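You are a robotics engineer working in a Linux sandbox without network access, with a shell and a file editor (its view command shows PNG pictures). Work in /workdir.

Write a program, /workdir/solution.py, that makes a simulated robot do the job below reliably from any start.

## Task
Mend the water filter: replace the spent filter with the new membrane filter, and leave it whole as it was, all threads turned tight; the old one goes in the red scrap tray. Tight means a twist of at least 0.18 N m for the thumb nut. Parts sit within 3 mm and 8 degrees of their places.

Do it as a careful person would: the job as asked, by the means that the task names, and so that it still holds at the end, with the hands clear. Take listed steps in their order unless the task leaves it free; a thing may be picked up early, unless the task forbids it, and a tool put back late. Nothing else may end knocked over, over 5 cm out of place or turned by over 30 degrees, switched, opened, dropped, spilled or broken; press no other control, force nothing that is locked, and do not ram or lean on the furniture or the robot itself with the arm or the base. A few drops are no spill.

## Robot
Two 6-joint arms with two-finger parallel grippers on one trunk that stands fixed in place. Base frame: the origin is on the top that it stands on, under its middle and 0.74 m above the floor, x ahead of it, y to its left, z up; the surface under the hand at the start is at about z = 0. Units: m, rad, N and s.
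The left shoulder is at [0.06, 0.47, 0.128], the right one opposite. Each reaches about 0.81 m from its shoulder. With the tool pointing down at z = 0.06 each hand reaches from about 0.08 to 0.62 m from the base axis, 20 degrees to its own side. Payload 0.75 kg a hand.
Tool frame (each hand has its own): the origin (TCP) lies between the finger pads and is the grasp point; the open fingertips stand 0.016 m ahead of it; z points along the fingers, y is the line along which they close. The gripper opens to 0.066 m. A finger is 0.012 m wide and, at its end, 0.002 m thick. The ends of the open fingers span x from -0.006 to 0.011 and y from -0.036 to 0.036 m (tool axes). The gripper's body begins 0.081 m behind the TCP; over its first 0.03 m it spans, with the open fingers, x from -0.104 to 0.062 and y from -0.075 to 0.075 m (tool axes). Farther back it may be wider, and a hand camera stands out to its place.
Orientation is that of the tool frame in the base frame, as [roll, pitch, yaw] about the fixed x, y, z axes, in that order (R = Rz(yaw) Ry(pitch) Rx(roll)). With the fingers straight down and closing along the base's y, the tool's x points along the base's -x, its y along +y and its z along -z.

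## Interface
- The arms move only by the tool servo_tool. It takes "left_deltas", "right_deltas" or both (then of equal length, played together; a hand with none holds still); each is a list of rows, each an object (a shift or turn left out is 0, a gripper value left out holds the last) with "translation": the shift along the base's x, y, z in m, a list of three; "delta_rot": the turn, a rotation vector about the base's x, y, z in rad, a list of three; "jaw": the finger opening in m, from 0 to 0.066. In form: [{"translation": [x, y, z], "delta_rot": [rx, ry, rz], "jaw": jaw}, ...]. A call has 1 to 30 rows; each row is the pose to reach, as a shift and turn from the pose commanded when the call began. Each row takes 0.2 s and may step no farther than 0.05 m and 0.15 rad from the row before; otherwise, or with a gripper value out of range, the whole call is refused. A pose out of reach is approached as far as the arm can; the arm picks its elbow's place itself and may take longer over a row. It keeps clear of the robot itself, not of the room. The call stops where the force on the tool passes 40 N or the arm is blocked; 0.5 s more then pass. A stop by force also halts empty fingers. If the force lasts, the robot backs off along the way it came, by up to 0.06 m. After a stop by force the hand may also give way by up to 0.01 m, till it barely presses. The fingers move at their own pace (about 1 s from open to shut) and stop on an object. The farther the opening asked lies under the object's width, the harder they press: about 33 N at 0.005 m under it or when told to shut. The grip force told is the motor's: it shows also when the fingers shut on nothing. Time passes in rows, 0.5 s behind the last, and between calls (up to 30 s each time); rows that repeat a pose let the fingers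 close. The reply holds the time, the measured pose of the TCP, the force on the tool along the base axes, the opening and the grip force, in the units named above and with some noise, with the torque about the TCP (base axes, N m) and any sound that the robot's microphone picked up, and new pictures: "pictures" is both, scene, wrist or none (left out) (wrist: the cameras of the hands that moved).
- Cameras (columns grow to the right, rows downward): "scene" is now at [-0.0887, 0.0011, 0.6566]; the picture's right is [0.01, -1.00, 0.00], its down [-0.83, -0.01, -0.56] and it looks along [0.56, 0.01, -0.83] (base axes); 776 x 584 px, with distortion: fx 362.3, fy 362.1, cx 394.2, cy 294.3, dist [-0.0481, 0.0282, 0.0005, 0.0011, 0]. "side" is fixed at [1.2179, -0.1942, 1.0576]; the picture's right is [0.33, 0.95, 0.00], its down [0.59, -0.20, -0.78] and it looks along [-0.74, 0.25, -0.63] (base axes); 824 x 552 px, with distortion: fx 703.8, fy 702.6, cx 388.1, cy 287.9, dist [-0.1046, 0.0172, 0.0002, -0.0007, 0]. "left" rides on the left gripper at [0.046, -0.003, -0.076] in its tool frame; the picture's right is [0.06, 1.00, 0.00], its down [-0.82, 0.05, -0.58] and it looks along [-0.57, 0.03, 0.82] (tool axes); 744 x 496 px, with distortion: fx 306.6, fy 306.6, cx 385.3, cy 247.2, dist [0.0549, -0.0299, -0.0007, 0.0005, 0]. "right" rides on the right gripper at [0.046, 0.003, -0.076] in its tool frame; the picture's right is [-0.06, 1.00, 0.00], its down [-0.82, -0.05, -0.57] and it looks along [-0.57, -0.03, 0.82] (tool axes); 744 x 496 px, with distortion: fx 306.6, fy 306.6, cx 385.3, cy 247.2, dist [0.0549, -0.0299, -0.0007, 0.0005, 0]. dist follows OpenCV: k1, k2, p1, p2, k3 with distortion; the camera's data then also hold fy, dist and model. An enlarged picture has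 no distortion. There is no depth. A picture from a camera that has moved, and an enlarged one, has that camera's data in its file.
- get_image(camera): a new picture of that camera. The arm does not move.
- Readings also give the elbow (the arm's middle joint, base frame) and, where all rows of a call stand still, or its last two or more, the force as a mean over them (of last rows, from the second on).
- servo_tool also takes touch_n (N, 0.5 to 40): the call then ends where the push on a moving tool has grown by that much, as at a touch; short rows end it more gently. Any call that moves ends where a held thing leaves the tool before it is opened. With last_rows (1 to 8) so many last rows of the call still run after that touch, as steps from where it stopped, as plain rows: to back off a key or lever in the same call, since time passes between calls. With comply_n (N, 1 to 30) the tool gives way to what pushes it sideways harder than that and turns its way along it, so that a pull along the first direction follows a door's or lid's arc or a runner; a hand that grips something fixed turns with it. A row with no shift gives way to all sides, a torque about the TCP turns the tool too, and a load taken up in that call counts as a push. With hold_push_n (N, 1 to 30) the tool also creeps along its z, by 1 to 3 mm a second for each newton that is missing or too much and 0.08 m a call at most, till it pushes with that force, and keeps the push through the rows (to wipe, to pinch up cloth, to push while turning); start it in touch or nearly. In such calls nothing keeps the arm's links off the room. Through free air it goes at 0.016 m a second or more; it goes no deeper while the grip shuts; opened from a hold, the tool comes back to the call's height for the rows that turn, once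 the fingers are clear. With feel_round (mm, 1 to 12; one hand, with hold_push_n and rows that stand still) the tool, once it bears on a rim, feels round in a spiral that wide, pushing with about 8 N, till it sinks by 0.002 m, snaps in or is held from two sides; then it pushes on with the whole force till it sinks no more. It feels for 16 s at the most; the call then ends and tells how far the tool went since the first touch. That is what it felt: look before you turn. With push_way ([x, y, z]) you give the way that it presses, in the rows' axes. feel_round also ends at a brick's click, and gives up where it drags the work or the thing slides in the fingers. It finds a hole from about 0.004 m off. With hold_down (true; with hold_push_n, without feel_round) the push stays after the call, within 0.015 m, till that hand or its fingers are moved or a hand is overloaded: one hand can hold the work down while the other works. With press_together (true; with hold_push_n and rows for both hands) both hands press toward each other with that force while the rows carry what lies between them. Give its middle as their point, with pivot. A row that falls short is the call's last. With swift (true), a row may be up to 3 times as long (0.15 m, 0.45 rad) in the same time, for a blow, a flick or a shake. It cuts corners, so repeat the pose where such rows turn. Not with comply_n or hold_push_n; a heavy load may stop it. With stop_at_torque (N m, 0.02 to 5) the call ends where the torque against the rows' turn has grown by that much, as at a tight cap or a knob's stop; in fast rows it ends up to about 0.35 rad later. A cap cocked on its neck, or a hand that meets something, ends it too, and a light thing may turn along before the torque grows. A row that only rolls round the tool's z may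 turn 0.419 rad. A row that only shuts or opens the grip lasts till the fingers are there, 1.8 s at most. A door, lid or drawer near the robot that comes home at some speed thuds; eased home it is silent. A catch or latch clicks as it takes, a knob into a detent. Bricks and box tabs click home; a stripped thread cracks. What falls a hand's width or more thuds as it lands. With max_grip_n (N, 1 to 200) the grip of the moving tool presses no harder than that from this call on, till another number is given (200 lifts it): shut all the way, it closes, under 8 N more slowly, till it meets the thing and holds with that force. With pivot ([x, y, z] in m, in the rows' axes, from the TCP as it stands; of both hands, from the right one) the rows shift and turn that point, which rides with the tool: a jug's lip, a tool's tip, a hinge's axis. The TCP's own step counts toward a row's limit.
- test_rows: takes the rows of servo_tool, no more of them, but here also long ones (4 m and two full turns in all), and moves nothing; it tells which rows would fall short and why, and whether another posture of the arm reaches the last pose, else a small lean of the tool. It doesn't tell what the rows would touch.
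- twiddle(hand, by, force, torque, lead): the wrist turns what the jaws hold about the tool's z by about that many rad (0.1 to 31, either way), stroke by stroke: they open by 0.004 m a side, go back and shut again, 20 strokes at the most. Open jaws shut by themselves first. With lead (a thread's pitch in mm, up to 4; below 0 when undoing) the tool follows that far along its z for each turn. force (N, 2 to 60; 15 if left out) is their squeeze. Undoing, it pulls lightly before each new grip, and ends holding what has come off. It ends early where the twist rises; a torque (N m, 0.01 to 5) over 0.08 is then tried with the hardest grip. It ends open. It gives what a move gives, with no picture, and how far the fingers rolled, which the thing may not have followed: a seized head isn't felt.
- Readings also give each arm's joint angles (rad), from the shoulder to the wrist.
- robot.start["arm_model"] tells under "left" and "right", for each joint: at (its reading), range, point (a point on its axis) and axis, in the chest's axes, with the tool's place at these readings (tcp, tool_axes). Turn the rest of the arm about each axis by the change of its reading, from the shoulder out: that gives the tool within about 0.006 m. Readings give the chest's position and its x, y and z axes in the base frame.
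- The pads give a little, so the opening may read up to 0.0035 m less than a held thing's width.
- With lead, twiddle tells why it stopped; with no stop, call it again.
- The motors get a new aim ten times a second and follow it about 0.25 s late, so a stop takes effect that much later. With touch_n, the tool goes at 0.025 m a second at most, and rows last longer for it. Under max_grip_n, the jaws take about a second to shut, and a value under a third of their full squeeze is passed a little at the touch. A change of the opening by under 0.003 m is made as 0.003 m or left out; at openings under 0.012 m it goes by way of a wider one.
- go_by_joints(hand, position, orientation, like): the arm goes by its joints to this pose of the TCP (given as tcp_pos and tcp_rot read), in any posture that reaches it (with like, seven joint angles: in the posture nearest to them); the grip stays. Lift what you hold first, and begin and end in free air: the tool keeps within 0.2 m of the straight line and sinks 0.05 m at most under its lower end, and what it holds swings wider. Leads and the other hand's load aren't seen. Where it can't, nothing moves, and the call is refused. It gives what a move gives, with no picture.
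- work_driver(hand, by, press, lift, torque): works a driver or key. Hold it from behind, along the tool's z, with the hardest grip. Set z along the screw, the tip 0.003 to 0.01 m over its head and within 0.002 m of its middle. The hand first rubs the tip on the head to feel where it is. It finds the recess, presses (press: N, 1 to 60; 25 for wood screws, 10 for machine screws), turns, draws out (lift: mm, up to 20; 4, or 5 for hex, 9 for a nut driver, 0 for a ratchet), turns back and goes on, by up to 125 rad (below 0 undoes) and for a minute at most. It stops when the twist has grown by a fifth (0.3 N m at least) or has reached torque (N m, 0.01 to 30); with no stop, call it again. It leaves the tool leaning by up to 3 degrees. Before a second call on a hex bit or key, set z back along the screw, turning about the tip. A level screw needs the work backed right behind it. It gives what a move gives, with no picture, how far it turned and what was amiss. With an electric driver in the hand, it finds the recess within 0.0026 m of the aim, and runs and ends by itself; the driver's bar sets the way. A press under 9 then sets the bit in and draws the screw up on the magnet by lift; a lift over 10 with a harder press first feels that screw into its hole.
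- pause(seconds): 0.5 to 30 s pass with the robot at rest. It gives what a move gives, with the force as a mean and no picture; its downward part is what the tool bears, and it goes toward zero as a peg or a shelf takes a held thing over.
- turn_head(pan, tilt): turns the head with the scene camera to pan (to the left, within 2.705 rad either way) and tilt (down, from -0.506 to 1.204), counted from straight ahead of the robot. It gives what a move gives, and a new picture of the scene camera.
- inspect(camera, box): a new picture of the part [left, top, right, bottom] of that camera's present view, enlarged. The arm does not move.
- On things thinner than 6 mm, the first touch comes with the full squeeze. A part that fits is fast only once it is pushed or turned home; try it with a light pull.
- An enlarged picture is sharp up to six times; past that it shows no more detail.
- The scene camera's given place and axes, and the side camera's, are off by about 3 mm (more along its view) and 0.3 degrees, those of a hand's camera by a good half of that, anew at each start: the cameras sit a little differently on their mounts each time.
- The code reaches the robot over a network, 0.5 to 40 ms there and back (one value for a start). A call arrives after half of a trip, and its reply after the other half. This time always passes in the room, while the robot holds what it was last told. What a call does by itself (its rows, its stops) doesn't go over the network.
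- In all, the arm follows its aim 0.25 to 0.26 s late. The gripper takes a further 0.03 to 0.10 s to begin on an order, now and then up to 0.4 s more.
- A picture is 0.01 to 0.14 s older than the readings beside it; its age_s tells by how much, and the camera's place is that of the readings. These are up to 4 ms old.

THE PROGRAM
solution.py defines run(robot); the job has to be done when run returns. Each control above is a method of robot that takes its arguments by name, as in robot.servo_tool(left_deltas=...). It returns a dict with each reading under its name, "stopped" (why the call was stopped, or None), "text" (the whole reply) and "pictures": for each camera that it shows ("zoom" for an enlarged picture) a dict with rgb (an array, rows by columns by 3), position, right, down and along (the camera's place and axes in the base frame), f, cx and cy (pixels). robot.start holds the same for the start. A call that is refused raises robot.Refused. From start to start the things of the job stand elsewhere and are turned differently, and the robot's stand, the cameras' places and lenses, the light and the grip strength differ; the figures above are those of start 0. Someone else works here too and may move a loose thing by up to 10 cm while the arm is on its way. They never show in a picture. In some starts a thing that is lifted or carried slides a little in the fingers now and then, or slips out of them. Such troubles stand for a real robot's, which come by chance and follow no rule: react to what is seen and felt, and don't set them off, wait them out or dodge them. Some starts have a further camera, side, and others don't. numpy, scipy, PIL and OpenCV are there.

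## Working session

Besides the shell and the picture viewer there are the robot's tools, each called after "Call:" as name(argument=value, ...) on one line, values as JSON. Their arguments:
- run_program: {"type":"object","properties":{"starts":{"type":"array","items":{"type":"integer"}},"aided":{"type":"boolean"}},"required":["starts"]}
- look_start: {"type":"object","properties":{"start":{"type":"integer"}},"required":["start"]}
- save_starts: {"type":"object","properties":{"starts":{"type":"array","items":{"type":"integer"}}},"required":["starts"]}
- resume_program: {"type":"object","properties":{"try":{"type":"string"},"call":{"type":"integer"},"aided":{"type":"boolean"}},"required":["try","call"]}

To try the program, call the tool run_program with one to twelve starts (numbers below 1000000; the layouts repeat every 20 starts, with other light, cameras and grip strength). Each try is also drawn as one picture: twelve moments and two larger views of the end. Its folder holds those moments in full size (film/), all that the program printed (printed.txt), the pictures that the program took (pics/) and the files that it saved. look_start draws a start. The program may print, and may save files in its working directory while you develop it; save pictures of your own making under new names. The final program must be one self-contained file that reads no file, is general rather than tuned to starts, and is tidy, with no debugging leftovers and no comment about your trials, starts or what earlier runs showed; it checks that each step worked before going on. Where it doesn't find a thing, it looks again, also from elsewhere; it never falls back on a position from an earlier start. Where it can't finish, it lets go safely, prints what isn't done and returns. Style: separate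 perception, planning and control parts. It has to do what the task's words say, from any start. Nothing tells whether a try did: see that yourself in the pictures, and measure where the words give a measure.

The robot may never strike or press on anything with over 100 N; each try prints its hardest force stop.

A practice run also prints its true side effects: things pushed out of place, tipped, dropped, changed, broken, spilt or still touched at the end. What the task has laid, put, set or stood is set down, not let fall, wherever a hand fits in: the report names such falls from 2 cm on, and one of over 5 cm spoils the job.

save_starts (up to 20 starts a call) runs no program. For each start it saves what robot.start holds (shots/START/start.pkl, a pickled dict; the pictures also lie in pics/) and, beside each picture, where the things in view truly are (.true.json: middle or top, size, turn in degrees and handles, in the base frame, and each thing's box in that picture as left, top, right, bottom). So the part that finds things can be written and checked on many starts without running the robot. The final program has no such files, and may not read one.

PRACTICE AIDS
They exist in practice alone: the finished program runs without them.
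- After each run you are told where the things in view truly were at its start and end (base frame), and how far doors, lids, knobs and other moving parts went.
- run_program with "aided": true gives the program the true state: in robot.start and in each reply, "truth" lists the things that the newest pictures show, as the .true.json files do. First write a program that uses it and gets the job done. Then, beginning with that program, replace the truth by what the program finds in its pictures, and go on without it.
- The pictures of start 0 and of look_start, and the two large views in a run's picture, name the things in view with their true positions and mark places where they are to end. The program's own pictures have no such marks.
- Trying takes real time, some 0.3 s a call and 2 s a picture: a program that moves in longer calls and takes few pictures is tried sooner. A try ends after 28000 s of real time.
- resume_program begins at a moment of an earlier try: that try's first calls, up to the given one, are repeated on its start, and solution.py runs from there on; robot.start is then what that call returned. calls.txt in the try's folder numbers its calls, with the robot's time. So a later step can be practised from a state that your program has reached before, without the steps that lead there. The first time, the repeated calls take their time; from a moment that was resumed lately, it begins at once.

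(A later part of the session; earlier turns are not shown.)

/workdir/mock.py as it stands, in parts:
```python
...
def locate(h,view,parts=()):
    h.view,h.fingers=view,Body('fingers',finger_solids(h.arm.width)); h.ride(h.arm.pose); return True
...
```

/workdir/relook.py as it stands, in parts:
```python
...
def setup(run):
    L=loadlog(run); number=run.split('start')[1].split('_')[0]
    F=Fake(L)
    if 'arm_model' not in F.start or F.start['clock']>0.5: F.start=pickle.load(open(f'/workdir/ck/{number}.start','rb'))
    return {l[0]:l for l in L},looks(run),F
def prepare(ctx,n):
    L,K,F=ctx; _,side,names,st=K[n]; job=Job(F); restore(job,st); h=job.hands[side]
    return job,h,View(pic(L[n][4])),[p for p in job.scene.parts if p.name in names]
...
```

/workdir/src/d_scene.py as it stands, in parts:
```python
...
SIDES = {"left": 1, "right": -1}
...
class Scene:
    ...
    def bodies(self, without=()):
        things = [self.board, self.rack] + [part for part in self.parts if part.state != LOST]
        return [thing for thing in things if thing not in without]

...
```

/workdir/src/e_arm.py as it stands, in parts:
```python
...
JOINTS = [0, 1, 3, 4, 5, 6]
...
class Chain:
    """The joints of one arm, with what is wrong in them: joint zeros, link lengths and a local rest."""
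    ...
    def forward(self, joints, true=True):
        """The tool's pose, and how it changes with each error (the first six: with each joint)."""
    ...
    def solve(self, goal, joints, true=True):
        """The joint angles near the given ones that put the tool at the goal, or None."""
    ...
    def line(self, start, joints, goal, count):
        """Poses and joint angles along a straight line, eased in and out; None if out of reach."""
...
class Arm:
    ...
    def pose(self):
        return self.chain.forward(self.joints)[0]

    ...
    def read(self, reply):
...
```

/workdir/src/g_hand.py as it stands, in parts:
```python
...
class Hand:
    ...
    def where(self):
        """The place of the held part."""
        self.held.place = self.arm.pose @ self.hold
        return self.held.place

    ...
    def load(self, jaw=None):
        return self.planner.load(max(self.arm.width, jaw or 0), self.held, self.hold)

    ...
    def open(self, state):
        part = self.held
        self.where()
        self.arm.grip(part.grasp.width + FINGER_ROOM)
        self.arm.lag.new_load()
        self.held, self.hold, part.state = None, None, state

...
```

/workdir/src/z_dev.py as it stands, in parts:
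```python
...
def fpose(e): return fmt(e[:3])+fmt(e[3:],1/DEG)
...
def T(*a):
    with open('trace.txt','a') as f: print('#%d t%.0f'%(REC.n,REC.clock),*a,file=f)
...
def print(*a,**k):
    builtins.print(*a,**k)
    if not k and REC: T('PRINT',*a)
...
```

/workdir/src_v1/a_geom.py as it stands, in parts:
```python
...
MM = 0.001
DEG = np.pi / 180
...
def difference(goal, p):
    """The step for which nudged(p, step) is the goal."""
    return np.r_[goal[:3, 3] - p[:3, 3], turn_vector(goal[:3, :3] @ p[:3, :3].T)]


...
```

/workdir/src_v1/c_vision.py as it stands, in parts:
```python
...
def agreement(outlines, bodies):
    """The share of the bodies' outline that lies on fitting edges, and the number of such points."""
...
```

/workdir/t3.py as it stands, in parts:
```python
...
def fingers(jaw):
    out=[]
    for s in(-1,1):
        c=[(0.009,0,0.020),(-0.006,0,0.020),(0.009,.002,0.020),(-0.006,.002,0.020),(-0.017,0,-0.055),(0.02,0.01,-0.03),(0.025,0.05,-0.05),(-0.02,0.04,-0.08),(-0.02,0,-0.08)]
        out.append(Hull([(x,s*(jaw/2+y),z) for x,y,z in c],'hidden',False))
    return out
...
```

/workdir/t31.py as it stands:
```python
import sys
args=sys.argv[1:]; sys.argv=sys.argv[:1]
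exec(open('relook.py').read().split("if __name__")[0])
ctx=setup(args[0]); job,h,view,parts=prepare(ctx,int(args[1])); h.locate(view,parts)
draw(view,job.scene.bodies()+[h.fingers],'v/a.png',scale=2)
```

```bash
cd /workdir && for s in 21 28; do echo "#### $s"; awk '/===== 10 /,/===== 11 /' runs/009_start$s/trace.txt | grep "wind\|grip\|PRINT\|look" | cut -c1-150 | tail -42; done
```

```text
#### 21
#441 t590 r look True 0.67/524 corr [0.2 0.6 -0.2][-0.4 -0.1 -2.1] | right thumb nut err[-0.3 -0.1 0.1] z160.6 tilt 0.0/0 0.61/56;
#444 t594 r grip (0,) moved [-0.1 -0.1 0.2][-0.1 -0.1 0.2] w 0.0288
#445 t595 r wind -1.74 lag 13.7 Tz 0.09 twist 0.093 moved [0.2 -0.4 -0.3] [-0.2 -150.1 181.2] w 0.0288
#446 t596 r wind -0.58 lag 4.4 Tz 0.09 twist 0.047 moved [-0.7 -0.4 -0.2] [-1.0 -150.5 181.0] w 0.0288
#447 t598 r wind 0.58 lag 8.1 Tz 0.08 twist 0.060 moved [-0.7 0.3 -0.1] [-1.7 -150.3 180.9] w 0.0288
#448 t600 r wind 1.74 lag 7.5 Tz 0.07 twist 0.052 moved [0.5 0.5 -0.2] [-1.1 -149.8 180.7] w 0.0288
#449 t601 r wind 2.90 lag 10.7 Tz 0.05 twist 0.058 moved [0.4 -0.1 -0.3] [-0.8 -149.8 180.4] w 0.0288
#451 t603 r grip (0.045399999999999996,) moved [0.2 -0.2 -0.0][-0.1 -0.2 -0.1] w 0.0459
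#452 t607 r wind -2.90 lag -13.0 Tz -0.01 twist -0.090 moved [0.3 -0.0 -0.0] [-0.3 -150.1 180.3] w 0.0459
#453 t607 r look True 0.83/668 corr [-0.3 0.3 -0.1][-0.1 -0.0 -1.8] | right thumb nut err[-1.1 -0.2 0.1] z159.6 tilt 0.0/0 0.72/68;
#455 t609 r grip (0,) moved [-0.5 0.2 -0.0][-0.1 -0.1 0.3] w 0.0288
#456 t610 r wind -1.74 lag 6.1 Tz 0.06 twist 0.040 moved [0.3 -0.5 -0.1] [-0.6 -149.9 180.1] w 0.0288
#457 t612 r wind -0.58 lag 8.7 Tz 0.07 twist 0.059 moved [-0.2 -0.5 -0.3] [-0.8 -150.4 179.8] w 0.0288
#458 t614 r wind 0.58 lag 4.2 Tz 0.06 twist 0.031 moved [-0.5 0.5 -0.2] [-1.3 -149.9 179.6] w 0.0288
#459 t615 r wind 1.74 lag 12.8 Tz 0.04 twist 0.064 moved [0.1 0.2 -0.2] [-1.2 -149.7 179.4] w 0.0288
#460 t616 r wind 2.90 lag 4.1 Tz 0.05 twist 0.025 moved [0.6 0.1 -0.2] [-0.6 -149.6 179.2] w 0.0288
#462 t618 r grip (0.045399999999999996,) moved [0.5 -0.4 -0.0][-0.1 -0.2 0.0] w 0.0459
#463 t622 r wind -2.90 lag -13.9 Tz -0.04 twist -0.110 moved [0.2 -0.5 0.0] [0.1 -150.5 179.2] w 0.0459
#464 t622 r look True 0.82/653 corr [-0.3 0.5 0.0][-0.2 -0.0 -1.6] | right thumb nut err[-1.1 -0.3 -0.0] z158.5 tilt 0.0/0 0.72/70;
#467 t625 r grip (0,) moved [-0.1 0.1 -0.0][0.0 -0.0 0.2] w 0.0286
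#468 t626 r wind -1.74 lag 5.0 Tz 0.09 twist 0.050 moved [0.2 -0.2 -0.1] [-1.0 -149.8 178.5] w 0.0288
#469 t628 r wind -0.58 lag 11.3 Tz 0.03 twist 0.051 moved [0.0 -0.1 -0.3] [-1.0 -149.9 178.2] w 0.0286
#470 t629 r wind 0.58 lag 29.5 Tz 0.33 twist 0.292 moved [-0.0 -0.1 -0.4] [-1.0 -150.0 177.9] w 0.0286
#472 t631 r grip (0.045399999999999996,) moved [-0.5 0.2 -0.3][-0.2 -0.1 0.0] w 0.0456
#473 t634 r wind -2.90 lag -3.8 Tz -0.02 twist -0.049 moved [-0.0 -0.6 -0.0] [-1.6 -150.4 177.6] w 0.0456
#474 t634 r look True 0.85/678 corr [-0.3 0.3 -0.1][-0.1 -0.1 -0.6] | right thumb nut err[-1.2 -0.2 0.2] z157.7 tilt 0.0/0 0.71/70;
#476 t635 r grip (0,) moved [0.0 -0.0 0.0][0.0 -0.1 0.3] w 0.0286
#477 t637 r wind -2.87 lag 20.4 Tz 0.25 twist 0.207 moved [-0.0 -0.0 0.1] [-1.8 -150.0 177.6] w 0.0286
#478 t638 r wind -2.84 lag 20.1 Tz 0.27 twist 0.215 moved [-0.1 -0.0 -0.0] [-1.9 -150.1 177.6] w 0.0283
#479 t639 r wind -2.81 lag 22.6 Tz 0.26 twist 0.223 moved [-0.0 -0.0 -0.0] [-1.9 -150.1 177.6] w 0.0283
#480 t641 r wind -2.78 lag 19.8 Tz 0.24 twist 0.199 moved [0.0 -0.0 -0.0] [-1.9 -150.1 177.6] w 0.028
#481 t642 r wind -2.75 lag 25.0 Tz 0.32 twist 0.265 moved [-0.0 -0.0 0.1] [-1.9 -150.1 177.7] w 0.028
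#482 t643 r wind -2.72 lag 24.1 Tz 0.34 twist 0.270 moved [-0.1 0.0 0.0] [-2.0 -150.1 177.7] w 0.028
#483 t645 r wind -2.69 lag 27.4 Tz 0.36 twist 0.297 moved [-0.1 -0.0 -0.0] [-2.1 -150.1 177.7] w 0.028
#484 t646 r wind -2.66 lag 28.7 Tz 0.4 twist 0.323 moved [-0.0 0.1 0.1] [-2.1 -150.0 177.8] w 0.028
#485 t647 r wind -2.63 lag 33.6 Tz 0.39 twist 0.343 moved [-0.1 -0.0 -0.0] [-2.2 -150.0 177.8] w 0.028
#486 t649 r wind -2.60 lag 34.0 Tz 0.45 twist 0.375 moved [-0.1 0.0 -0.1] [-2.3 -150.0 177.7] w 0.028
#487 t650 r wind -2.57 lag 33.7 Tz 0.44 twist 0.368 moved [0.1 0.0 0.0] [-2.2 -150.0 177.7] w 0.028
#488 t651 r wind -2.54 lag 35.1 Tz 0.49 twist 0.400 moved [0.1 0.1 -0.0] [-2.1 -149.9 177.7] w 0.028
#490 t653 r grip (0.045399999999999996,) moved [-0.2 -0.2 0.2][-0.1 -0.0 -0.0] w 0.0451
#492 t654 r look True 0.83/744 corr [0.4 0.1 -0.0][-0.0 0.0 0.0] | right thumb nut err[-0.3 -0.4 0.1] z157.6 tilt 0.0/0 0.79/46;
#492 t654 PRINT The right thumb nut is tight: 0.37 N m.
#### 28
#462 t622 r look True 0.60/458 corr [0.4 -0.2 -0.0][-0.3 -0.2 -0.5] | right thumb nut err[1.9 -0.8 -0.2] z159.3 tilt 0.0/0 0.74/69;
#465 t625 r grip (0,) moved [-0.4 0.5 -0.6][0.1 0.1 0.0] w 0.028
#466 t626 r wind -1.74 lag 3.4 Tz 0.06 twist 0.034 moved [-0.3 -0.3 -0.4] [1.8 -149.6 179.3] w 0.028
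#467 t628 r wind -0.58 lag 2.9 Tz 0.08 twist 0.041 moved [-0.7 0.1 -0.2] [1.1 -149.6 179.0] w 0.028
#468 t629 r wind 0.58 lag 3.0 Tz 0.09 twist 0.047 moved [-0.2 0.6 -0.2] [0.9 -148.9 178.8] w 0.028
#469 t631 r wind 1.74 lag 3.6 Tz 0.03 twist 0.020 moved [0.4 0.4 -0.3] [1.3 -148.6 178.6] w 0.028
#470 t632 r wind 2.90 lag 2.3 Tz 0.11 twist 0.053 moved [0.7 -0.4 -0.1] [2.0 -148.9 178.4] w 0.028
#472 t634 r grip (0.045399999999999996,) moved [0.1 -0.1 0.2][-0.0 0.0 -0.1] w 0.0451
#473 t638 r wind -2.90 lag -15.6 Tz -0.04 twist -0.111 moved [-0.3 0.2 0.7] [1.8 -148.8 179.3] w 0.0451
#474 t638 r look True 0.62/483 corr [0.9 -0.3 -0.2][-0.3 -0.2 -0.4] | right thumb nut err[2.4 -0.9 -0.5] z158.0 tilt 0.0/0 0.76/71;
#477 t641 r grip (0,) moved [0.4 -0.2 0.2][0.0 0.0 -0.1] w 0.028
#478 t642 r wind -1.74 lag 7.9 Tz 0.05 twist 0.051 moved [-0.7 0.3 -0.3] [1.5 -149.6 179.2] w 0.028
#479 t644 r wind -0.58 lag 9.9 Tz 0.04 twist 0.056 moved [-0.2 0.6 -0.4] [1.3 -148.9 178.7] w 0.028
#480 t645 r wind 0.58 lag 23.4 Tz 0.31 twist 0.259 moved [0.4 0.2 -0.2] [1.7 -148.7 178.5] w 0.028
#482 t647 r grip (0.045399999999999996,) moved [-0.0 0.1 0.1][0.1 0.0 -0.1] w 0.0451
#483 t649 r wind -2.90 lag -16.2 Tz -0.02 twist -0.104 moved [-0.2 0.4 0.3] [1.5 -148.2 178.9] w 0.0451
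#484 t649 r look True 0.64/503 corr [0.4 -0.5 0.1][-0.2 -0.1 -0.4] | right thumb nut err[2.0 -0.8 -0.1] z157.4 tilt 0.0/0 0.67/62;
#487 t652 r grip (0,) moved [1.1 0.5 -0.2][0.1 -0.2 -0.0] w 0.0287
#488 t654 r wind -2.85 lag 19.7 Tz 0.29 twist 0.230 moved [0.0 0.0 0.0] [2.5 -149.6 177.6] w 0.0287
#489 t655 r wind -2.82 lag 19.1 Tz 0.34 twist 0.252 moved [-0.0 -0.0 -0.0] [2.4 -149.6 177.6] w 0.0287
#490 t656 r wind -2.79 lag 24.1 Tz 0.38 twist 0.297 moved [-0.1 0.0 0.1] [2.3 -149.6 177.7] w 0.0287
#491 t658 r wind -2.76 lag 23.5 Tz 0.4 twist 0.304 moved [-0.0 -0.0 -0.0] [2.3 -149.6 177.7] w 0.0287
#492 t659 r wind -2.73 lag 24.6 Tz 0.45 twist 0.335 moved [-0.0 -0.0 -0.0] [2.3 -149.6 177.7] w 0.0287
#493 t660 r wind -2.70 lag 22.8 Tz 0.42 twist 0.311 moved [-0.0 0.1 -0.0] [2.3 -149.5 177.7] w 0.0287
#494 t662 r wind -2.67 lag 20.6 Tz 0.34 twist 0.260 moved [-0.0 0.0 0.1] [2.3 -149.5 177.8] w 0.0287
#495 t663 r wind -2.64 lag 20.2 Tz 0.35 twist 0.263 moved [0.1 0.1 -0.0] [2.4 -149.4 177.8] w 0.0287
#496 t664 r wind -2.61 lag 14.6 Tz 0.27 twist 0.195 moved [0.2 0.1 0.1] [2.5 -149.3 177.8] w 0.0287
#497 t666 r wind -2.58 lag 6.8 Tz 0.15 twist 0.096 moved [0.2 -0.0 -0.0] [2.7 -149.3 177.8] w 0.0283
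#498 t667 r wind -2.55 lag 10.5 Tz 0.13 twist 0.105 moved [0.1 0.0 -0.1] [2.8 -149.3 177.7] w 0.0283
#499 t668 r wind -2.52 lag 13.0 Tz 0.18 twist 0.142 moved [0.3 0.0 -0.0] [3.1 -149.3 177.7] w 0.028
#500 t670 r wind -1.74 lag 10.4 Tz 0.22 twist 0.149 moved [5.1 -3.5 -0.1] [8.2 -152.8 177.5] w 0.0269
#502 t672 r grip (0.045399999999999996,) moved [-1.1 0.8 0.0][0.0 -0.0 -0.1] w 0.0458
#504 t674 r wind -2.90 lag -13.9 Tz -0.03 twist -0.098 moved [0.0 1.3 -0.0] [3.1 -147.6 177.4] w 0.0458
#505 t674 r look True 0.61/472 corr [0.9 -0.2 -0.1][-0.2 -0.1 -0.4] | right thumb nut err[2.3 -1.0 -0.2] z157.3 tilt 0.0/0 0.76/71;
#509 t678 r grip (0,) moved [0.4 -0.6 -0.1][-0.1 0.1 -0.1] w 0.028
#510 t679 r wind -2.86 lag 27.1 Tz 0.32 twist 0.282 moved [-0.0 0.0 0.0] [2.3 -149.6 177.4] w 0.028
#511 t680 r wind -2.83 lag 35.4 Tz 0.44 twist 0.384 moved [-0.1 0.0 0.0] [2.1 -149.6 177.4] w 0.028
#512 t682 r wind -2.80 lag 36.8 Tz 0.52 twist 0.431 moved [-0.0 -0.0 -0.1] [2.1 -149.7 177.3] w 0.028
#513 t683 r wind -2.77 lag 43.4 Tz 0.61 twist 0.509 moved [-0.0 0.0 0.1] [2.0 -149.7 177.4] w 0.028
#515 t685 r grip (0.045399999999999996,) moved [0.3 -0.1 0.0][0.1 -0.0 -0.1] w 0.0451
#517 t686 r look True 0.95/724 corr [-0.6 -0.1 -0.3][0.1 0.1 0.1] | right thumb nut err[1.2 -0.7 -0.2] z157.3 tilt 0.0/0 0.82/46;
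#517 t686 PRINT The right thumb nut is tight: 0.51 N m.
```

```bash
cd /workdir && export OMP_NUM_THREADS=1; python3 t31.py 009_start28 484; awk '/===== 9 /,/===== 11 /' runs/009_start28/trace.txt | grep "look" | cut -c1-190
```

```text
#366 t506 r look True 0.81/144 corr [0.0 0.3 0.2][-0.0 0.0 -0.1] | right thumb nut:- 0.77/46;
#368 t507 r look True 0.92/155 corr [-0.0 0.6 0.3][0.0 0.0 -0.0] | right thumb nut:- 0.84/67;
#374 t513 r look True 0.75/91 corr [-0.0 -0.4 -0.4][-0.0 0.0 -0.0] | right thumb nut:- 0.79/54; hold [0.2 -0.0 -0.4][0.0 0.0 0.0]
#376 t518 r look True 0.88/642 corr [-0.2 -0.3 -0.1][0.1 -0.1 -0.2] | right thumb nut err[0.3 -0.4 0.9] z201.4 tilt 0.3/0 0.84/57; hold [0.3 -0.0 -0.4][0.0 0.2 0.0]
#378 t520 r look True 0.90/654 corr [-0.1 -0.0 0.1][0.0 0.0 -0.1] | right thumb nut err[0.5 0.2 0.9] z180.4 tilt 0.1/0 0.78/52; hold [0.4 -0.1 -0.6][0.0 0.4 0.0]
#390 t531 r look True 0.89/562 corr [0.1 -0.2 -0.0][-0.0 -0.1 -0.1] | right thumb nut err[0.7 0.2 0.8] z165.3 tilt 0.4/0 0.76/48; hold [0.4 0.0 -0.5][0.0 0.6 0.0]
#394 t534 r look True 0.92/804 corr [-0.3 0.1 -0.4][0.1 0.0 -0.0] | right thumb nut err[0.8 0.2 0.5] z165.0 tilt 0.0/0 0.81/47;
#397 t536 r look True 0.93/862 corr [0.1 -0.0 0.4][0.0 -0.0 -0.0] | right thumb nut err[0.8 0.1 0.5] z165.0 tilt 0.0/0 0.83/43;
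#399 t538 r look True 0.89/715 corr [-0.0 -0.1 -0.2][0.0 0.0 -0.1] | right thumb nut err[0.7 0.2 0.6] z165.1 tilt 0.0/0 0.82/64;
#403 t543 r look True 0.58/444 corr [0.2 -0.3 -0.1][-0.3 -0.2 -0.4] | right thumb nut err[2.4 0.0 0.6] z165.1 tilt 0.0/0 0.78/76;
#414 t558 r look True 0.62/480 corr [0.5 -0.3 -0.0][-0.3 -0.2 -0.4] | right thumb nut err[1.7 -0.2 0.4] z163.9 tilt 0.0/0 0.76/71;
#425 t573 r look True 0.64/491 corr [0.3 -0.3 0.1][-0.2 -0.2 -0.4] | right thumb nut err[1.6 -0.1 0.3] z162.8 tilt 0.0/0 0.80/75;
#437 t589 r look True 0.88/675 corr [-0.7 -0.4 -0.3][-0.1 -0.1 -0.5] | right thumb nut err[0.9 0.2 0.2] z161.7 tilt 0.0/0 0.74/70;
#449 t605 r look True 0.86/658 corr [-1.1 -0.3 -0.1][-0.0 -0.1 -0.6] | right thumb nut err[0.5 0.2 0.0] z160.5 tilt 0.0/0 0.77/72;
#462 t622 r look True 0.60/458 corr [0.4 -0.2 -0.0][-0.3 -0.2 -0.5] | right thumb nut err[1.9 -0.8 -0.2] z159.3 tilt 0.0/0 0.74/69;
#474 t638 r look True 0.62/483 corr [0.9 -0.3 -0.2][-0.3 -0.2 -0.4] | right thumb nut err[2.4 -0.9 -0.5] z158.0 tilt 0.0/0 0.76/71;
#484 t649 r look True 0.64/503 corr [0.4 -0.5 0.1][-0.2 -0.1 -0.4] | right thumb nut err[2.0 -0.8 -0.1] z157.4 tilt 0.0/0 0.67/62;
#505 t674 r look True 0.61/472 corr [0.9 -0.2 -0.1][-0.2 -0.1 -0.4] | right thumb nut err[2.3 -1.0 -0.2] z157.3 tilt 0.0/0 0.76/71;
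#517 t686 r look True 0.95/724 corr [-0.6 -0.1 -0.3][0.1 0.1 0.1] | right thumb nut err[1.2 -0.7 -0.2] z157.3 tilt 0.0/0 0.82/46;
```

View /workdir/v/a.png

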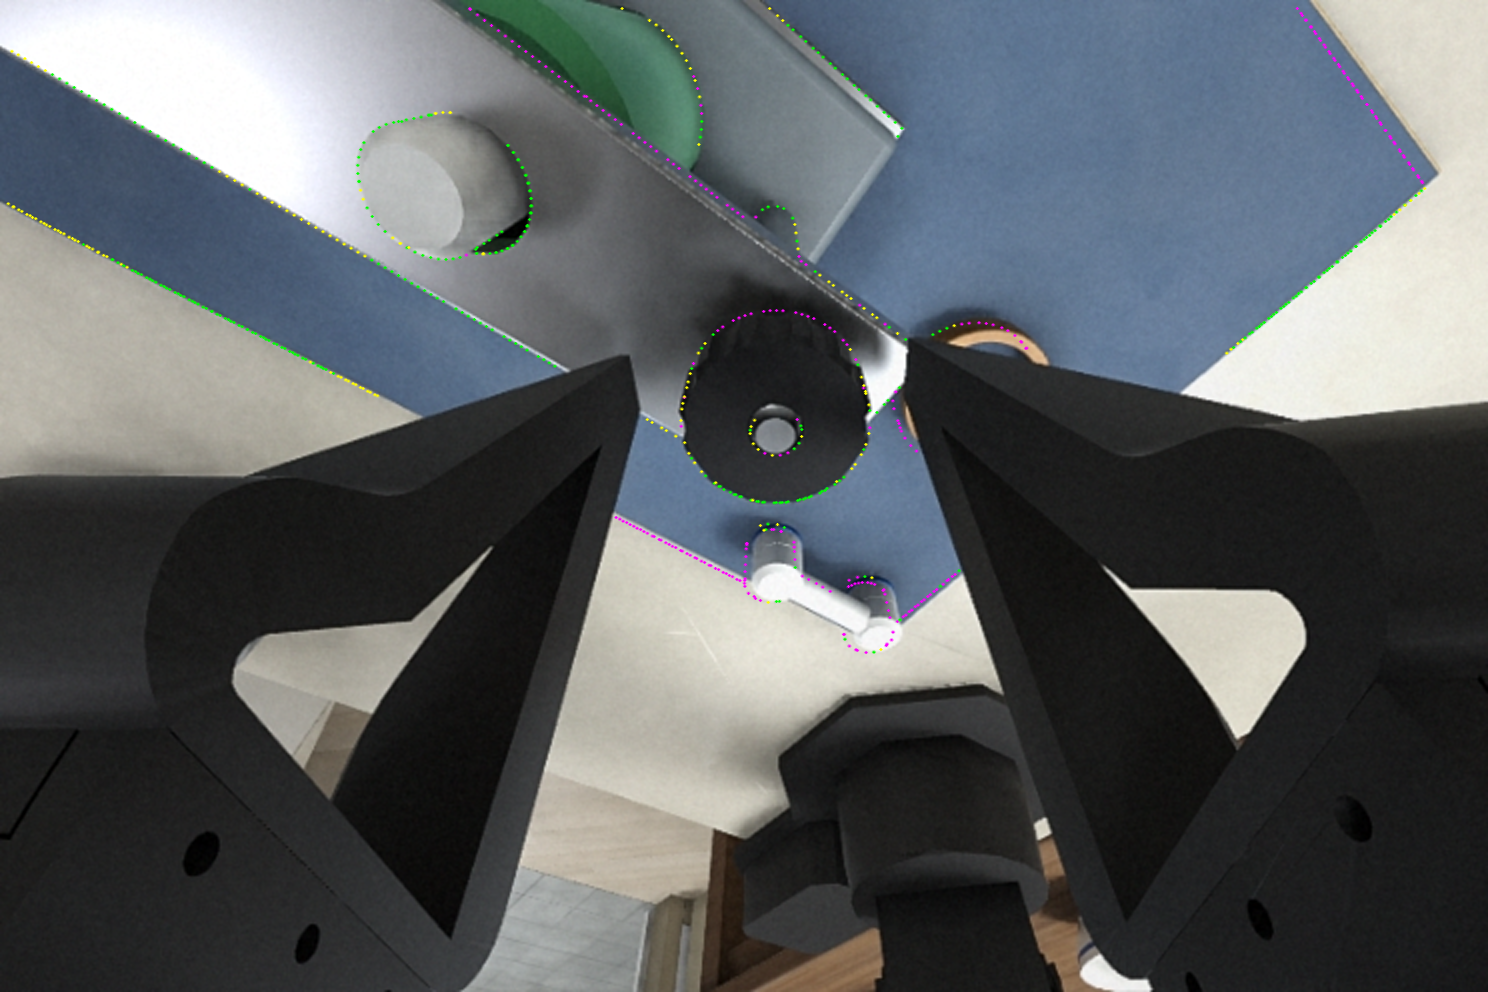

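```bash
cd /workdir && cat > t32.py <<'EOF'
import sys
args=sys.argv[1:]; sys.argv=sys.argv[:1]
exec(open('relook.py').read().split("if __name__")[0])
import re
for run in args:
    ctx=setup(run); L,K,F=ctx; out=[]
    for n in sorted(K):
        if n not in L or not L[n][4].get('pictures'): continue
        job,h,view,parts=prepare(ctx,n)
        c=h.arm.chain; c.cover[21:24,21:24]+=np.eye(3)*(1.0*DEG)**2; c.cover[18:21,18:21]+=np.eye(3)*(1.5*MM)**2
        ok=h.locate(view,parts); sh,ct=agreement(h.outlines,[b for b in job.scene.bodies() if b is not h.held])
        prev=[np.array(L[k][4][h.side+'_joint angles'])[JOINTS] for k in range(n) if h.side+'_joint angles' in L[k][4]]
        way=np.zeros(6)
        for p in prev[::-1]:
            d=h.arm.joints-p; way=np.where((way==0)&(np.abs(d)>0.02),np.sign(d),way)
        out.append(dict(n=n,side=h.side,ok=ok,share=sh,count=ct,q=h.arm.joints,seen=h.fingers.place,way=way,held=h.held and h.held.name))
    pickle.dump(out,open(f'v/looks_{run}.pkl','wb'))
EOF
export OMP_NUM_THREADS=1; (python3 t32.py 009_start21 009_start23 009_start31 &  python3 t32.py 009_start28 009_start24 009_start36; wait); ls v/looks_*
```

```text
v/looks_009_start21.pkl
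v/looks_009_start23.pkl
v/looks_009_start24.pkl
v/looks_009_start28.pkl
v/looks_009_start31.pkl
v/looks_009_start36.pkl
```

```bash
cd /workdir && cat > t33.py <<'EOF'
import sys
args=sys.argv[1:]; sys.argv=sys.argv[:1]
exec(open('relook.py').read().split("if __name__")[0])
for run in ['009_start%d'%s for s in (21,23,24,28,31,36)]:
    out=pickle.load(open(f'v/looks_{run}.pkl','rb')); st=pickle.load(open(f'ck/{run[9:]}.start','rb'))
    for side,sign in SIDES.items():
        O=[o for o in out if o['side']==side and o['ok'] and o['share']>0.7 and o['count']>300]
        c=Chain(st['arm_model'][side],pose(st['chest position'],np.array(st['chest axes']).T),sign)
        W=np.r_[[1/0.7e-3]*3,[1/(0.15*DEG)]*3]
        res={}
        for name,extra in (('none',lambda o,J:np.zeros((6,0))),('scale5',lambda o,J:J[:,5:6]*o['q'][5]),('way5',lambda o,J:J[:,5:6]*o['way'][5]),
                           ('sin5',lambda o,J:np.c_[J[:,5]*np.sin(o['q'][5]),J[:,5]*np.cos(o['q'][5])]),
                           ('scale+way',lambda o,J:np.c_[J[:,5]*o['q'][5],J[:,5]*o['way'][5]]),
                           ('allscale',lambda o,J:J[:,:6]*o['q']),('allway',lambda o,J:J[:,:6]*o['way']),('both',lambda o,J:np.c_[J[:,:6]*o['q'],J[:,:6]*o['way']]),
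                           ('scale+rot',lambda o,J:np.c_[J[:,:6]*o['q'],np.vstack([np.zeros((3,3)),o['seen'][:3,:3]])]),
                           ('both+rot',lambda o,J:np.c_[J[:,:6]*o['q'],J[:,:6]*o['way'],np.vstack([np.zeros((3,3)),o['seen'][:3,:3]])])):
            c.errors[:]=0; x=None
            for it in range(3):
                A=[];b=[]
                for o in O:
                    T_,J=c.forward(o['q']); E=extra(o,J)
                    A.append(np.c_[J[:,:18],E]*W[:,None]); b.append((difference(o['seen'],T_)+J[:,:18]@c.errors[:18])*W)
                A=np.vstack(A);b=np.concatenate(b); P=np.r_[Chain.SPREAD[:18],[0.01]*E.shape[1]]
                x=np.linalg.solve(A.T@A+np.diag(1/P**2),A.T@b); c.errors[:18]=x[:18]
            r=(b-A@x).reshape(-1,6)/W
            print(run,side,len(O),'%-10s'%name,fpose(r.std(0)*np.r_[1,1,1,10,10,10]),(x[18:]*1e3).round(1))
EOF
python3 t33.py | head -64
```

```text
009_start21 left 43 none       [0.4 0.4 0.3][1.5 1.4 11.1] []
009_start21 left 43 scale5     [0.3 0.5 0.3][1.5 1.5 6.5] [-7.9]
009_start21 left 43 way5       [0.3 0.4 0.3][1.5 1.4 8.5] [-13.1]
009_start21 left 43 sin5       [0.3 0.4 0.3][1.4 1.4 10.3] [-14.4   3.5]
009_start21 left 43 scale+way  [0.3 0.4 0.3][1.5 1.4 6.4] [-6.7 -3.5]
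009_start21 left 43 allscale   [0.3 0.4 0.2][1.3 1.5 6.4] [ 8.3 -2.1  2.  16.6  3.1 -8. ]
009_start21 left 43 allway     [0.4 0.4 0.2][1.5 1.4 8.4] [  0.7  -0.2  -0.2  -0.   -0.5 -13.3]
009_start21 left 43 both       [0.4 0.4 0.2][1.3 1.4 6.3] [10.2 -1.7  2.3 14.   3.3 -7.  -0.5 -0.1 -0.2  0.3 -0.2 -3. ]
009_start21 left 43 scale+rot  [0.3 0.4 0.2][0.8 1.2 6.4] [ 8.2 -1.7  2.6 17.1  6.6 -8.   1.4 -1.8  7.8]
009_start21 left 43 both+rot   [0.4 0.4 0.2][0.8 1.2 6.3] [10.3 -1.2  3.1 14.4  6.7 -7.  -0.6 -0.1 -0.3  0.3  0.  -2.9  1.4 -1.9  7.2]
009_start21 right 52 none       [0.5 0.5 0.3][1.3 1.6 9.6] []
009_start21 right 52 scale5     [0.5 0.5 0.3][1.3 1.6 5.1] [-8.1]
009_start21 right 52 way5       [0.5 0.5 0.3][1.3 1.6 7.9] [-9.4]
009_start21 right 52 sin5       [0.5 0.5 0.3][1.3 1.6 9.2] [-8.8  0.8]
009_start21 right 52 scale+way  [0.5 0.5 0.3][1.3 1.6 5.1] [-8.4  0.9]
009_start21 right 52 allscale   [0.4 0.5 0.2][1.2 1.6 5.1] [ 6.3 -3.1 -1.8 -6.   0.2 -8.1]
009_start21 right 52 allway     [0.5 0.5 0.3][1.3 1.6 7.9] [-0.8  0.   0.2 -0.6 -0.1 -9.7]
009_start21 right 52 both       [0.5 0.4 0.2][1.2 1.6 5.1] [ 5.9 -3.4 -1.9 -3.4  0.6 -8.4  0.4 -0.1  0.3 -0.7 -0.1  0.8]
009_start21 right 52 scale+rot  [0.4 0.5 0.2][0.8 1.2 5.1] [ 6.2 -3.6 -1.8 -5.4  1.7 -8.1 -2.2 -1.2  1.1]
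009_start21 right 52 both+rot   [0.5 0.4 0.2][0.8 1.2 5.1] [ 5.7 -3.9 -2.  -3.9  2.1 -8.4  0.4 -0.3  0.1 -0.4 -0.1  0.9 -2.2 -1.2  1.1]
009_start23 left 56 none       [0.4 0.2 0.3][1.0 1.0 0.8] []
009_start23 left 56 scale5     [0.4 0.2 0.3][1.0 1.0 0.8] [-0.1]
009_start23 left 56 way5       [0.4 0.2 0.3][1.0 1.0 0.8] [0.2]
009_start23 left 56 sin5       [0.4 0.3 0.3][1.0 1.0 0.7] [-0. -1.]
009_start23 left 56 scale+way  [0.4 0.2 0.3][1.0 1.0 0.8] [-0.4  0.6]
009_start23 left 56 allscale   [0.4 0.2 0.3][0.8 1.1 0.8] [-0.3  4.8  3.   2.  -1.8 -0.1]
009_start23 left 56 allway     [0.4 0.2 0.3][1.0 1.0 0.8] [ 0.3 -0.5 -0.1  0.1 -0.2  0.3]
009_start23 left 56 both       [0.4 0.2 0.3][0.8 1.1 0.7] [-1.7  4.7  3.2  3.9 -1.6 -0.3  0.4 -0.5 -0.3 -0.1 -0.2  0.6]
009_start23 left 56 scale+rot  [0.4 0.2 0.3][0.8 1.0 0.8] [-0.4  4.1  3.2  4.5 -1.6 -0.1  1.   0.1 -1.3]
009_start23 left 56 both+rot   [0.4 0.2 0.3][0.7 1.0 0.8] [-1.9  3.9  3.3  3.7 -1.4 -0.3  0.4 -0.5 -0.3  0.2 -0.1  0.7  1.1 -0.  -1.2]
009_start23 right 70 none       [0.4 0.3 0.4][0.9 0.9 1.0] []
009_start23 right 70 scale5     [0.4 0.3 0.4][0.9 0.9 0.9] [-0.5]
009_start23 right 70 way5       [0.4 0.3 0.4][0.9 0.9 1.0] [0.]
009_start23 right 70 sin5       [0.4 0.3 0.4][0.9 0.9 1.0] [ 0.1 -0.2]
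009_start23 right 70 scale+way  [0.4 0.3 0.4][0.9 0.9 0.8] [-1.   1.1]
009_start23 right 70 allscale   [0.3 0.3 0.3][0.7 0.9 0.9] [-1.8  8.7  2.6 -3.   0.6 -0.5]
009_start23 right 70 allway     [0.4 0.3 0.4][0.9 1.0 1.0] [-0.2 -0.4  0.  -0.3  0.  -0. ]
009_start23 right 70 both       [0.3 0.3 0.3][0.7 0.9 0.8] [-2.8  7.9  2.  -1.8  0.3 -1.1 -0.  -0.2 -0.  -0.1 -0.1  1.3]
009_start23 right 70 scale+rot  [0.3 0.3 0.3][0.7 0.7 0.9] [-2.   8.3  2.9 -3.8  1.1 -0.5 -1.   0.2 -1.2]
009_start23 right 70 both+rot   [0.3 0.3 0.3][0.7 0.7 0.8] [-3.   7.4  2.3 -3.4  0.8 -1.1 -0.  -0.2  0.  -0.  -0.1  1.3 -1.   0.1 -2. ]
009_start24 left 48 none       [0.4 0.5 0.3][1.5 1.5 12.2] []
009_start24 left 48 scale5     [0.4 0.5 0.3][1.5 1.4 5.6] [-10.6]
009_start24 left 48 way5       [0.4 0.5 0.3][1.5 1.6 10.1] [-12.2]
009_start24 left 48 sin5       [0.4 0.5 0.3][1.4 1.4 11.7] [-11.8   0.1]
009_start24 left 48 scale+way  [0.4 0.5 0.3][1.5 1.5 5.5] [-11.9   3.3]
009_start24 left 48 allscale   [0.5 0.5 0.3][1.5 1.5 5.5] [  8.7   2.7   2.5   2.5   1.3 -10.7]
009_start24 left 48 allway     [0.9 0.8 0.3][1.5 1.5 9.4] [  2.6  -0.3  -0.    0.3   0.  -11.6]
009_start24 left 48 both       [0.5 0.6 0.3][1.5 1.4 5.3] [  5.3   2.6   2.5  -0.6   1.4 -11.7   0.7  -0.2   0.    0.5   0.1   3.1]
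009_start24 left 48 scale+rot  [0.5 0.5 0.3][0.9 0.8 5.5] [  8.3   1.2   2.5  -8.6   2.4 -10.7   3.2  -1.2   0.8]
009_start24 left 48 both+rot   [0.5 0.5 0.3][0.9 0.9 5.2] [  4.6   1.    2.4  -9.1   2.2 -11.7   0.8  -0.2  -0.1   0.    0.3   3.1   3.3  -1.3   1.2]
009_start24 right 52 none       [0.4 0.4 0.3][1.5 1.7 11.2] []
009_start24 right 52 scale5     [0.4 0.4 0.3][1.5 1.7 6.0] [-9.5]
009_start24 right 52 way5       [0.4 0.4 0.3][1.5 1.8 9.4] [-10.7]
009_start24 right 52 sin5       [0.4 0.4 0.3][1.5 1.8 10.8] [-9.9  1.7]
009_start24 right 52 scale+way  [0.4 0.4 0.3][1.5 1.7 6.0] [-10.4   2.1]
009_start24 right 52 allscale   [0.4 0.4 0.3][1.5 1.7 6.0] [  2.   -1.   -2.4 -14.1  -3.2  -9.6]
009_start24 right 52 allway     [0.4 0.5 0.3][1.5 1.7 9.3] [ -1.8  -0.   -0.1  -0.4  -0.3 -11.1]
009_start24 right 52 both       [0.4 0.4 0.3][1.4 1.7 6.0] [  0.5  -1.6  -2.9 -12.7  -3.5 -10.3  -0.1  -0.   -0.1  -0.3  -0.4   2. ]
009_start24 right 52 scale+rot  [0.4 0.4 0.3][1.0 1.1 6.0] [ 1.9 -1.2 -2.6 -5.8 -2.4 -9.6 -1.8 -2.5  1.9]
009_start24 right 52 both+rot   [0.4 0.4 0.3][0.9 1.2 6.0] [  0.3  -1.9  -3.   -6.4  -2.7 -10.4  -0.1  -0.2  -0.3   0.4  -0.3   2.   -2.   -2.6   2.4]
009_start28 left 43 none       [0.4 0.5 0.3][1.2 2.1 8.2] []
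009_start28 left 43 scale5     [0.5 0.5 0.3][1.2 2.1 4.7] [-6.3]
009_start28 left 43 way5       [0.4 0.5 0.3][1.2 2.1 6.9] [-8.]
009_start28 left 43 sin5       [0.4 0.5 0.3][1.2 2.1 8.0] [-5.9  1.1]Exception ignored on flushing sys.stdout:
BrokenPipeError: [Errno 32] Broken pipe
```

```bash
cd /workdir && cat > t34.py <<'EOF'
import sys
args=sys.argv[1:]; sys.argv=sys.argv[:1]
exec(open('relook.py').read().split("if __name__")[0])
im=np.full((900,1500,3),255,np.uint8); k=0
for run in ['009_start%d'%s for s in (21,23,24,28,31,36)]:
    out=pickle.load(open(f'v/looks_{run}.pkl','rb')); st=pickle.load(open(f'ck/{run[9:]}.start','rb'))
    for side,sign in SIDES.items():
        O=[o for o in out if o['side']==side and o['ok'] and o['share']>0.7 and o['count']>200]
        c=Chain(st['arm_model'][side],pose(st['chest position'],np.array(st['chest axes']).T),sign)
        W=np.r_[[1/0.7e-3]*3,[1/(0.15*DEG)]*2,1/(1*DEG)]
        for it in range(3):
            A=[];b=[]
            for o in O:
                T_,J=c.forward(o['q']); A.append(J[:,:18]*W[:,None]); b.append((difference(o['seen'],T_)+J[:,:18]@c.errors[:18])*W)
            A=np.vstack(A);b=np.concatenate(b); x=np.linalg.solve(A.T@A+np.diag(1/Chain.SPREAD[:18]**2),A.T@b); c.errors[:18]=x
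        r=(b-A@x).reshape(-1,6)/W
        ox,oy=187+375*(k%4),150+300*(k//4); k+=1
        cv2.rectangle(im,(ox-180,oy-145),(ox+180,oy+145),(0,0,0)); cv2.line(im,(ox-180,oy),(ox+180,oy),(200,200,200)); cv2.putText(im,run[4:]+side,(ox-170,oy-125),0,0.5,(0,0,0))
        for o,e in zip(O,r): cv2.circle(im,(int(ox+o['q'][5]*58),int(oy-e[5]/DEG*45)),3,(255,0,0) if o['way'][5]>0 else (0,0,255),-1)
Image.fromarray(im).save('v/a.png')
EOF
python3 t34.py
```

```text
(no output)
```

View /workdir/v/a.png

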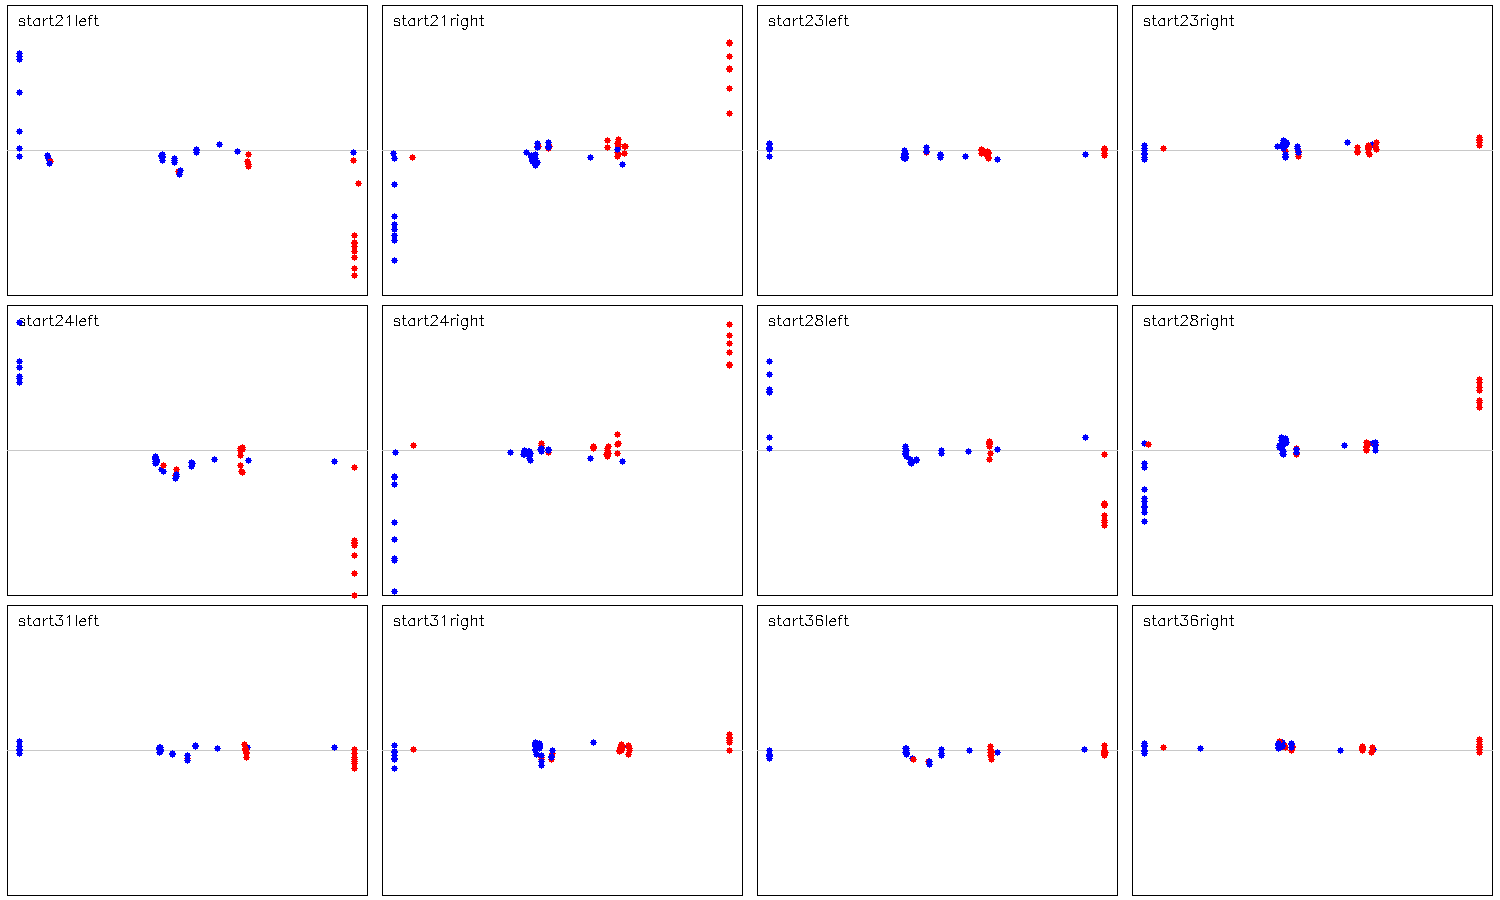

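```bash
cd /workdir && python3 - <<'EOF'
import pickle
def load(run):
    out=[]
    with open(f'/workdir/runs/{run}/log.pkl','rb') as f:
        while True:
            try: out.append(pickle.load(f))
            except EOFError: return out
import numpy as np
for s in (21,23,24,28,31,36):
    L=load(f'009_start{s}')
    a=[(c,p.get('age_s')) for l in L for c,p in l[4]['pictures'].items()]
    print(s,{c:(round(np.mean([x for k,x in a if k==c]),3),round(np.max([x for k,x in a if k==c]),3)) for c in ('left','right','scene')})
print(L[500][4]['text'])
EOF
cat runs/009_start21/printed.txt | tail -30
```

```text
21 {'left': (np.float64(0.123), np.float64(0.14)), 'right': (np.float64(0.124), np.float64(0.14)), 'scene': (np.float64(0.126), np.float64(0.141))}
23 {'left': (np.float64(0.033), np.float64(0.048)), 'right': (np.float64(0.037), np.float64(0.053)), 'scene': (np.float64(0.032), np.float64(0.047))}
24 {'left': (np.float64(0.122), np.float64(0.141)), 'right': (np.float64(0.122), np.float64(0.138)), 'scene': (np.float64(0.126), np.float64(0.139))}
28 {'left': (np.float64(0.118), np.float64(0.132)), 'right': (np.float64(0.112), np.float64(0.129)), 'scene': (np.float64(0.112), np.float64(0.132))}
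31 {'left': (np.float64(0.036), np.float64(0.053)), 'right': (np.float64(0.036), np.float64(0.051)), 'scene': (np.float64(0.035), np.float64(0.047))}
36 {'left': (np.float64(0.036), np.float64(0.054)), 'right': (np.float64(0.04), np.float64(0.056)), 'scene': (np.float64(0.037), np.float64(0.05))}
taken
The right thumb nut is tight: 0.37 N m.
While trying to put the left thumb nut on: the left thumb nut is not seen in its place.
The left thumb nut is tight: 0.52 N m.
calls 706 clock 957.6 real 4559
```

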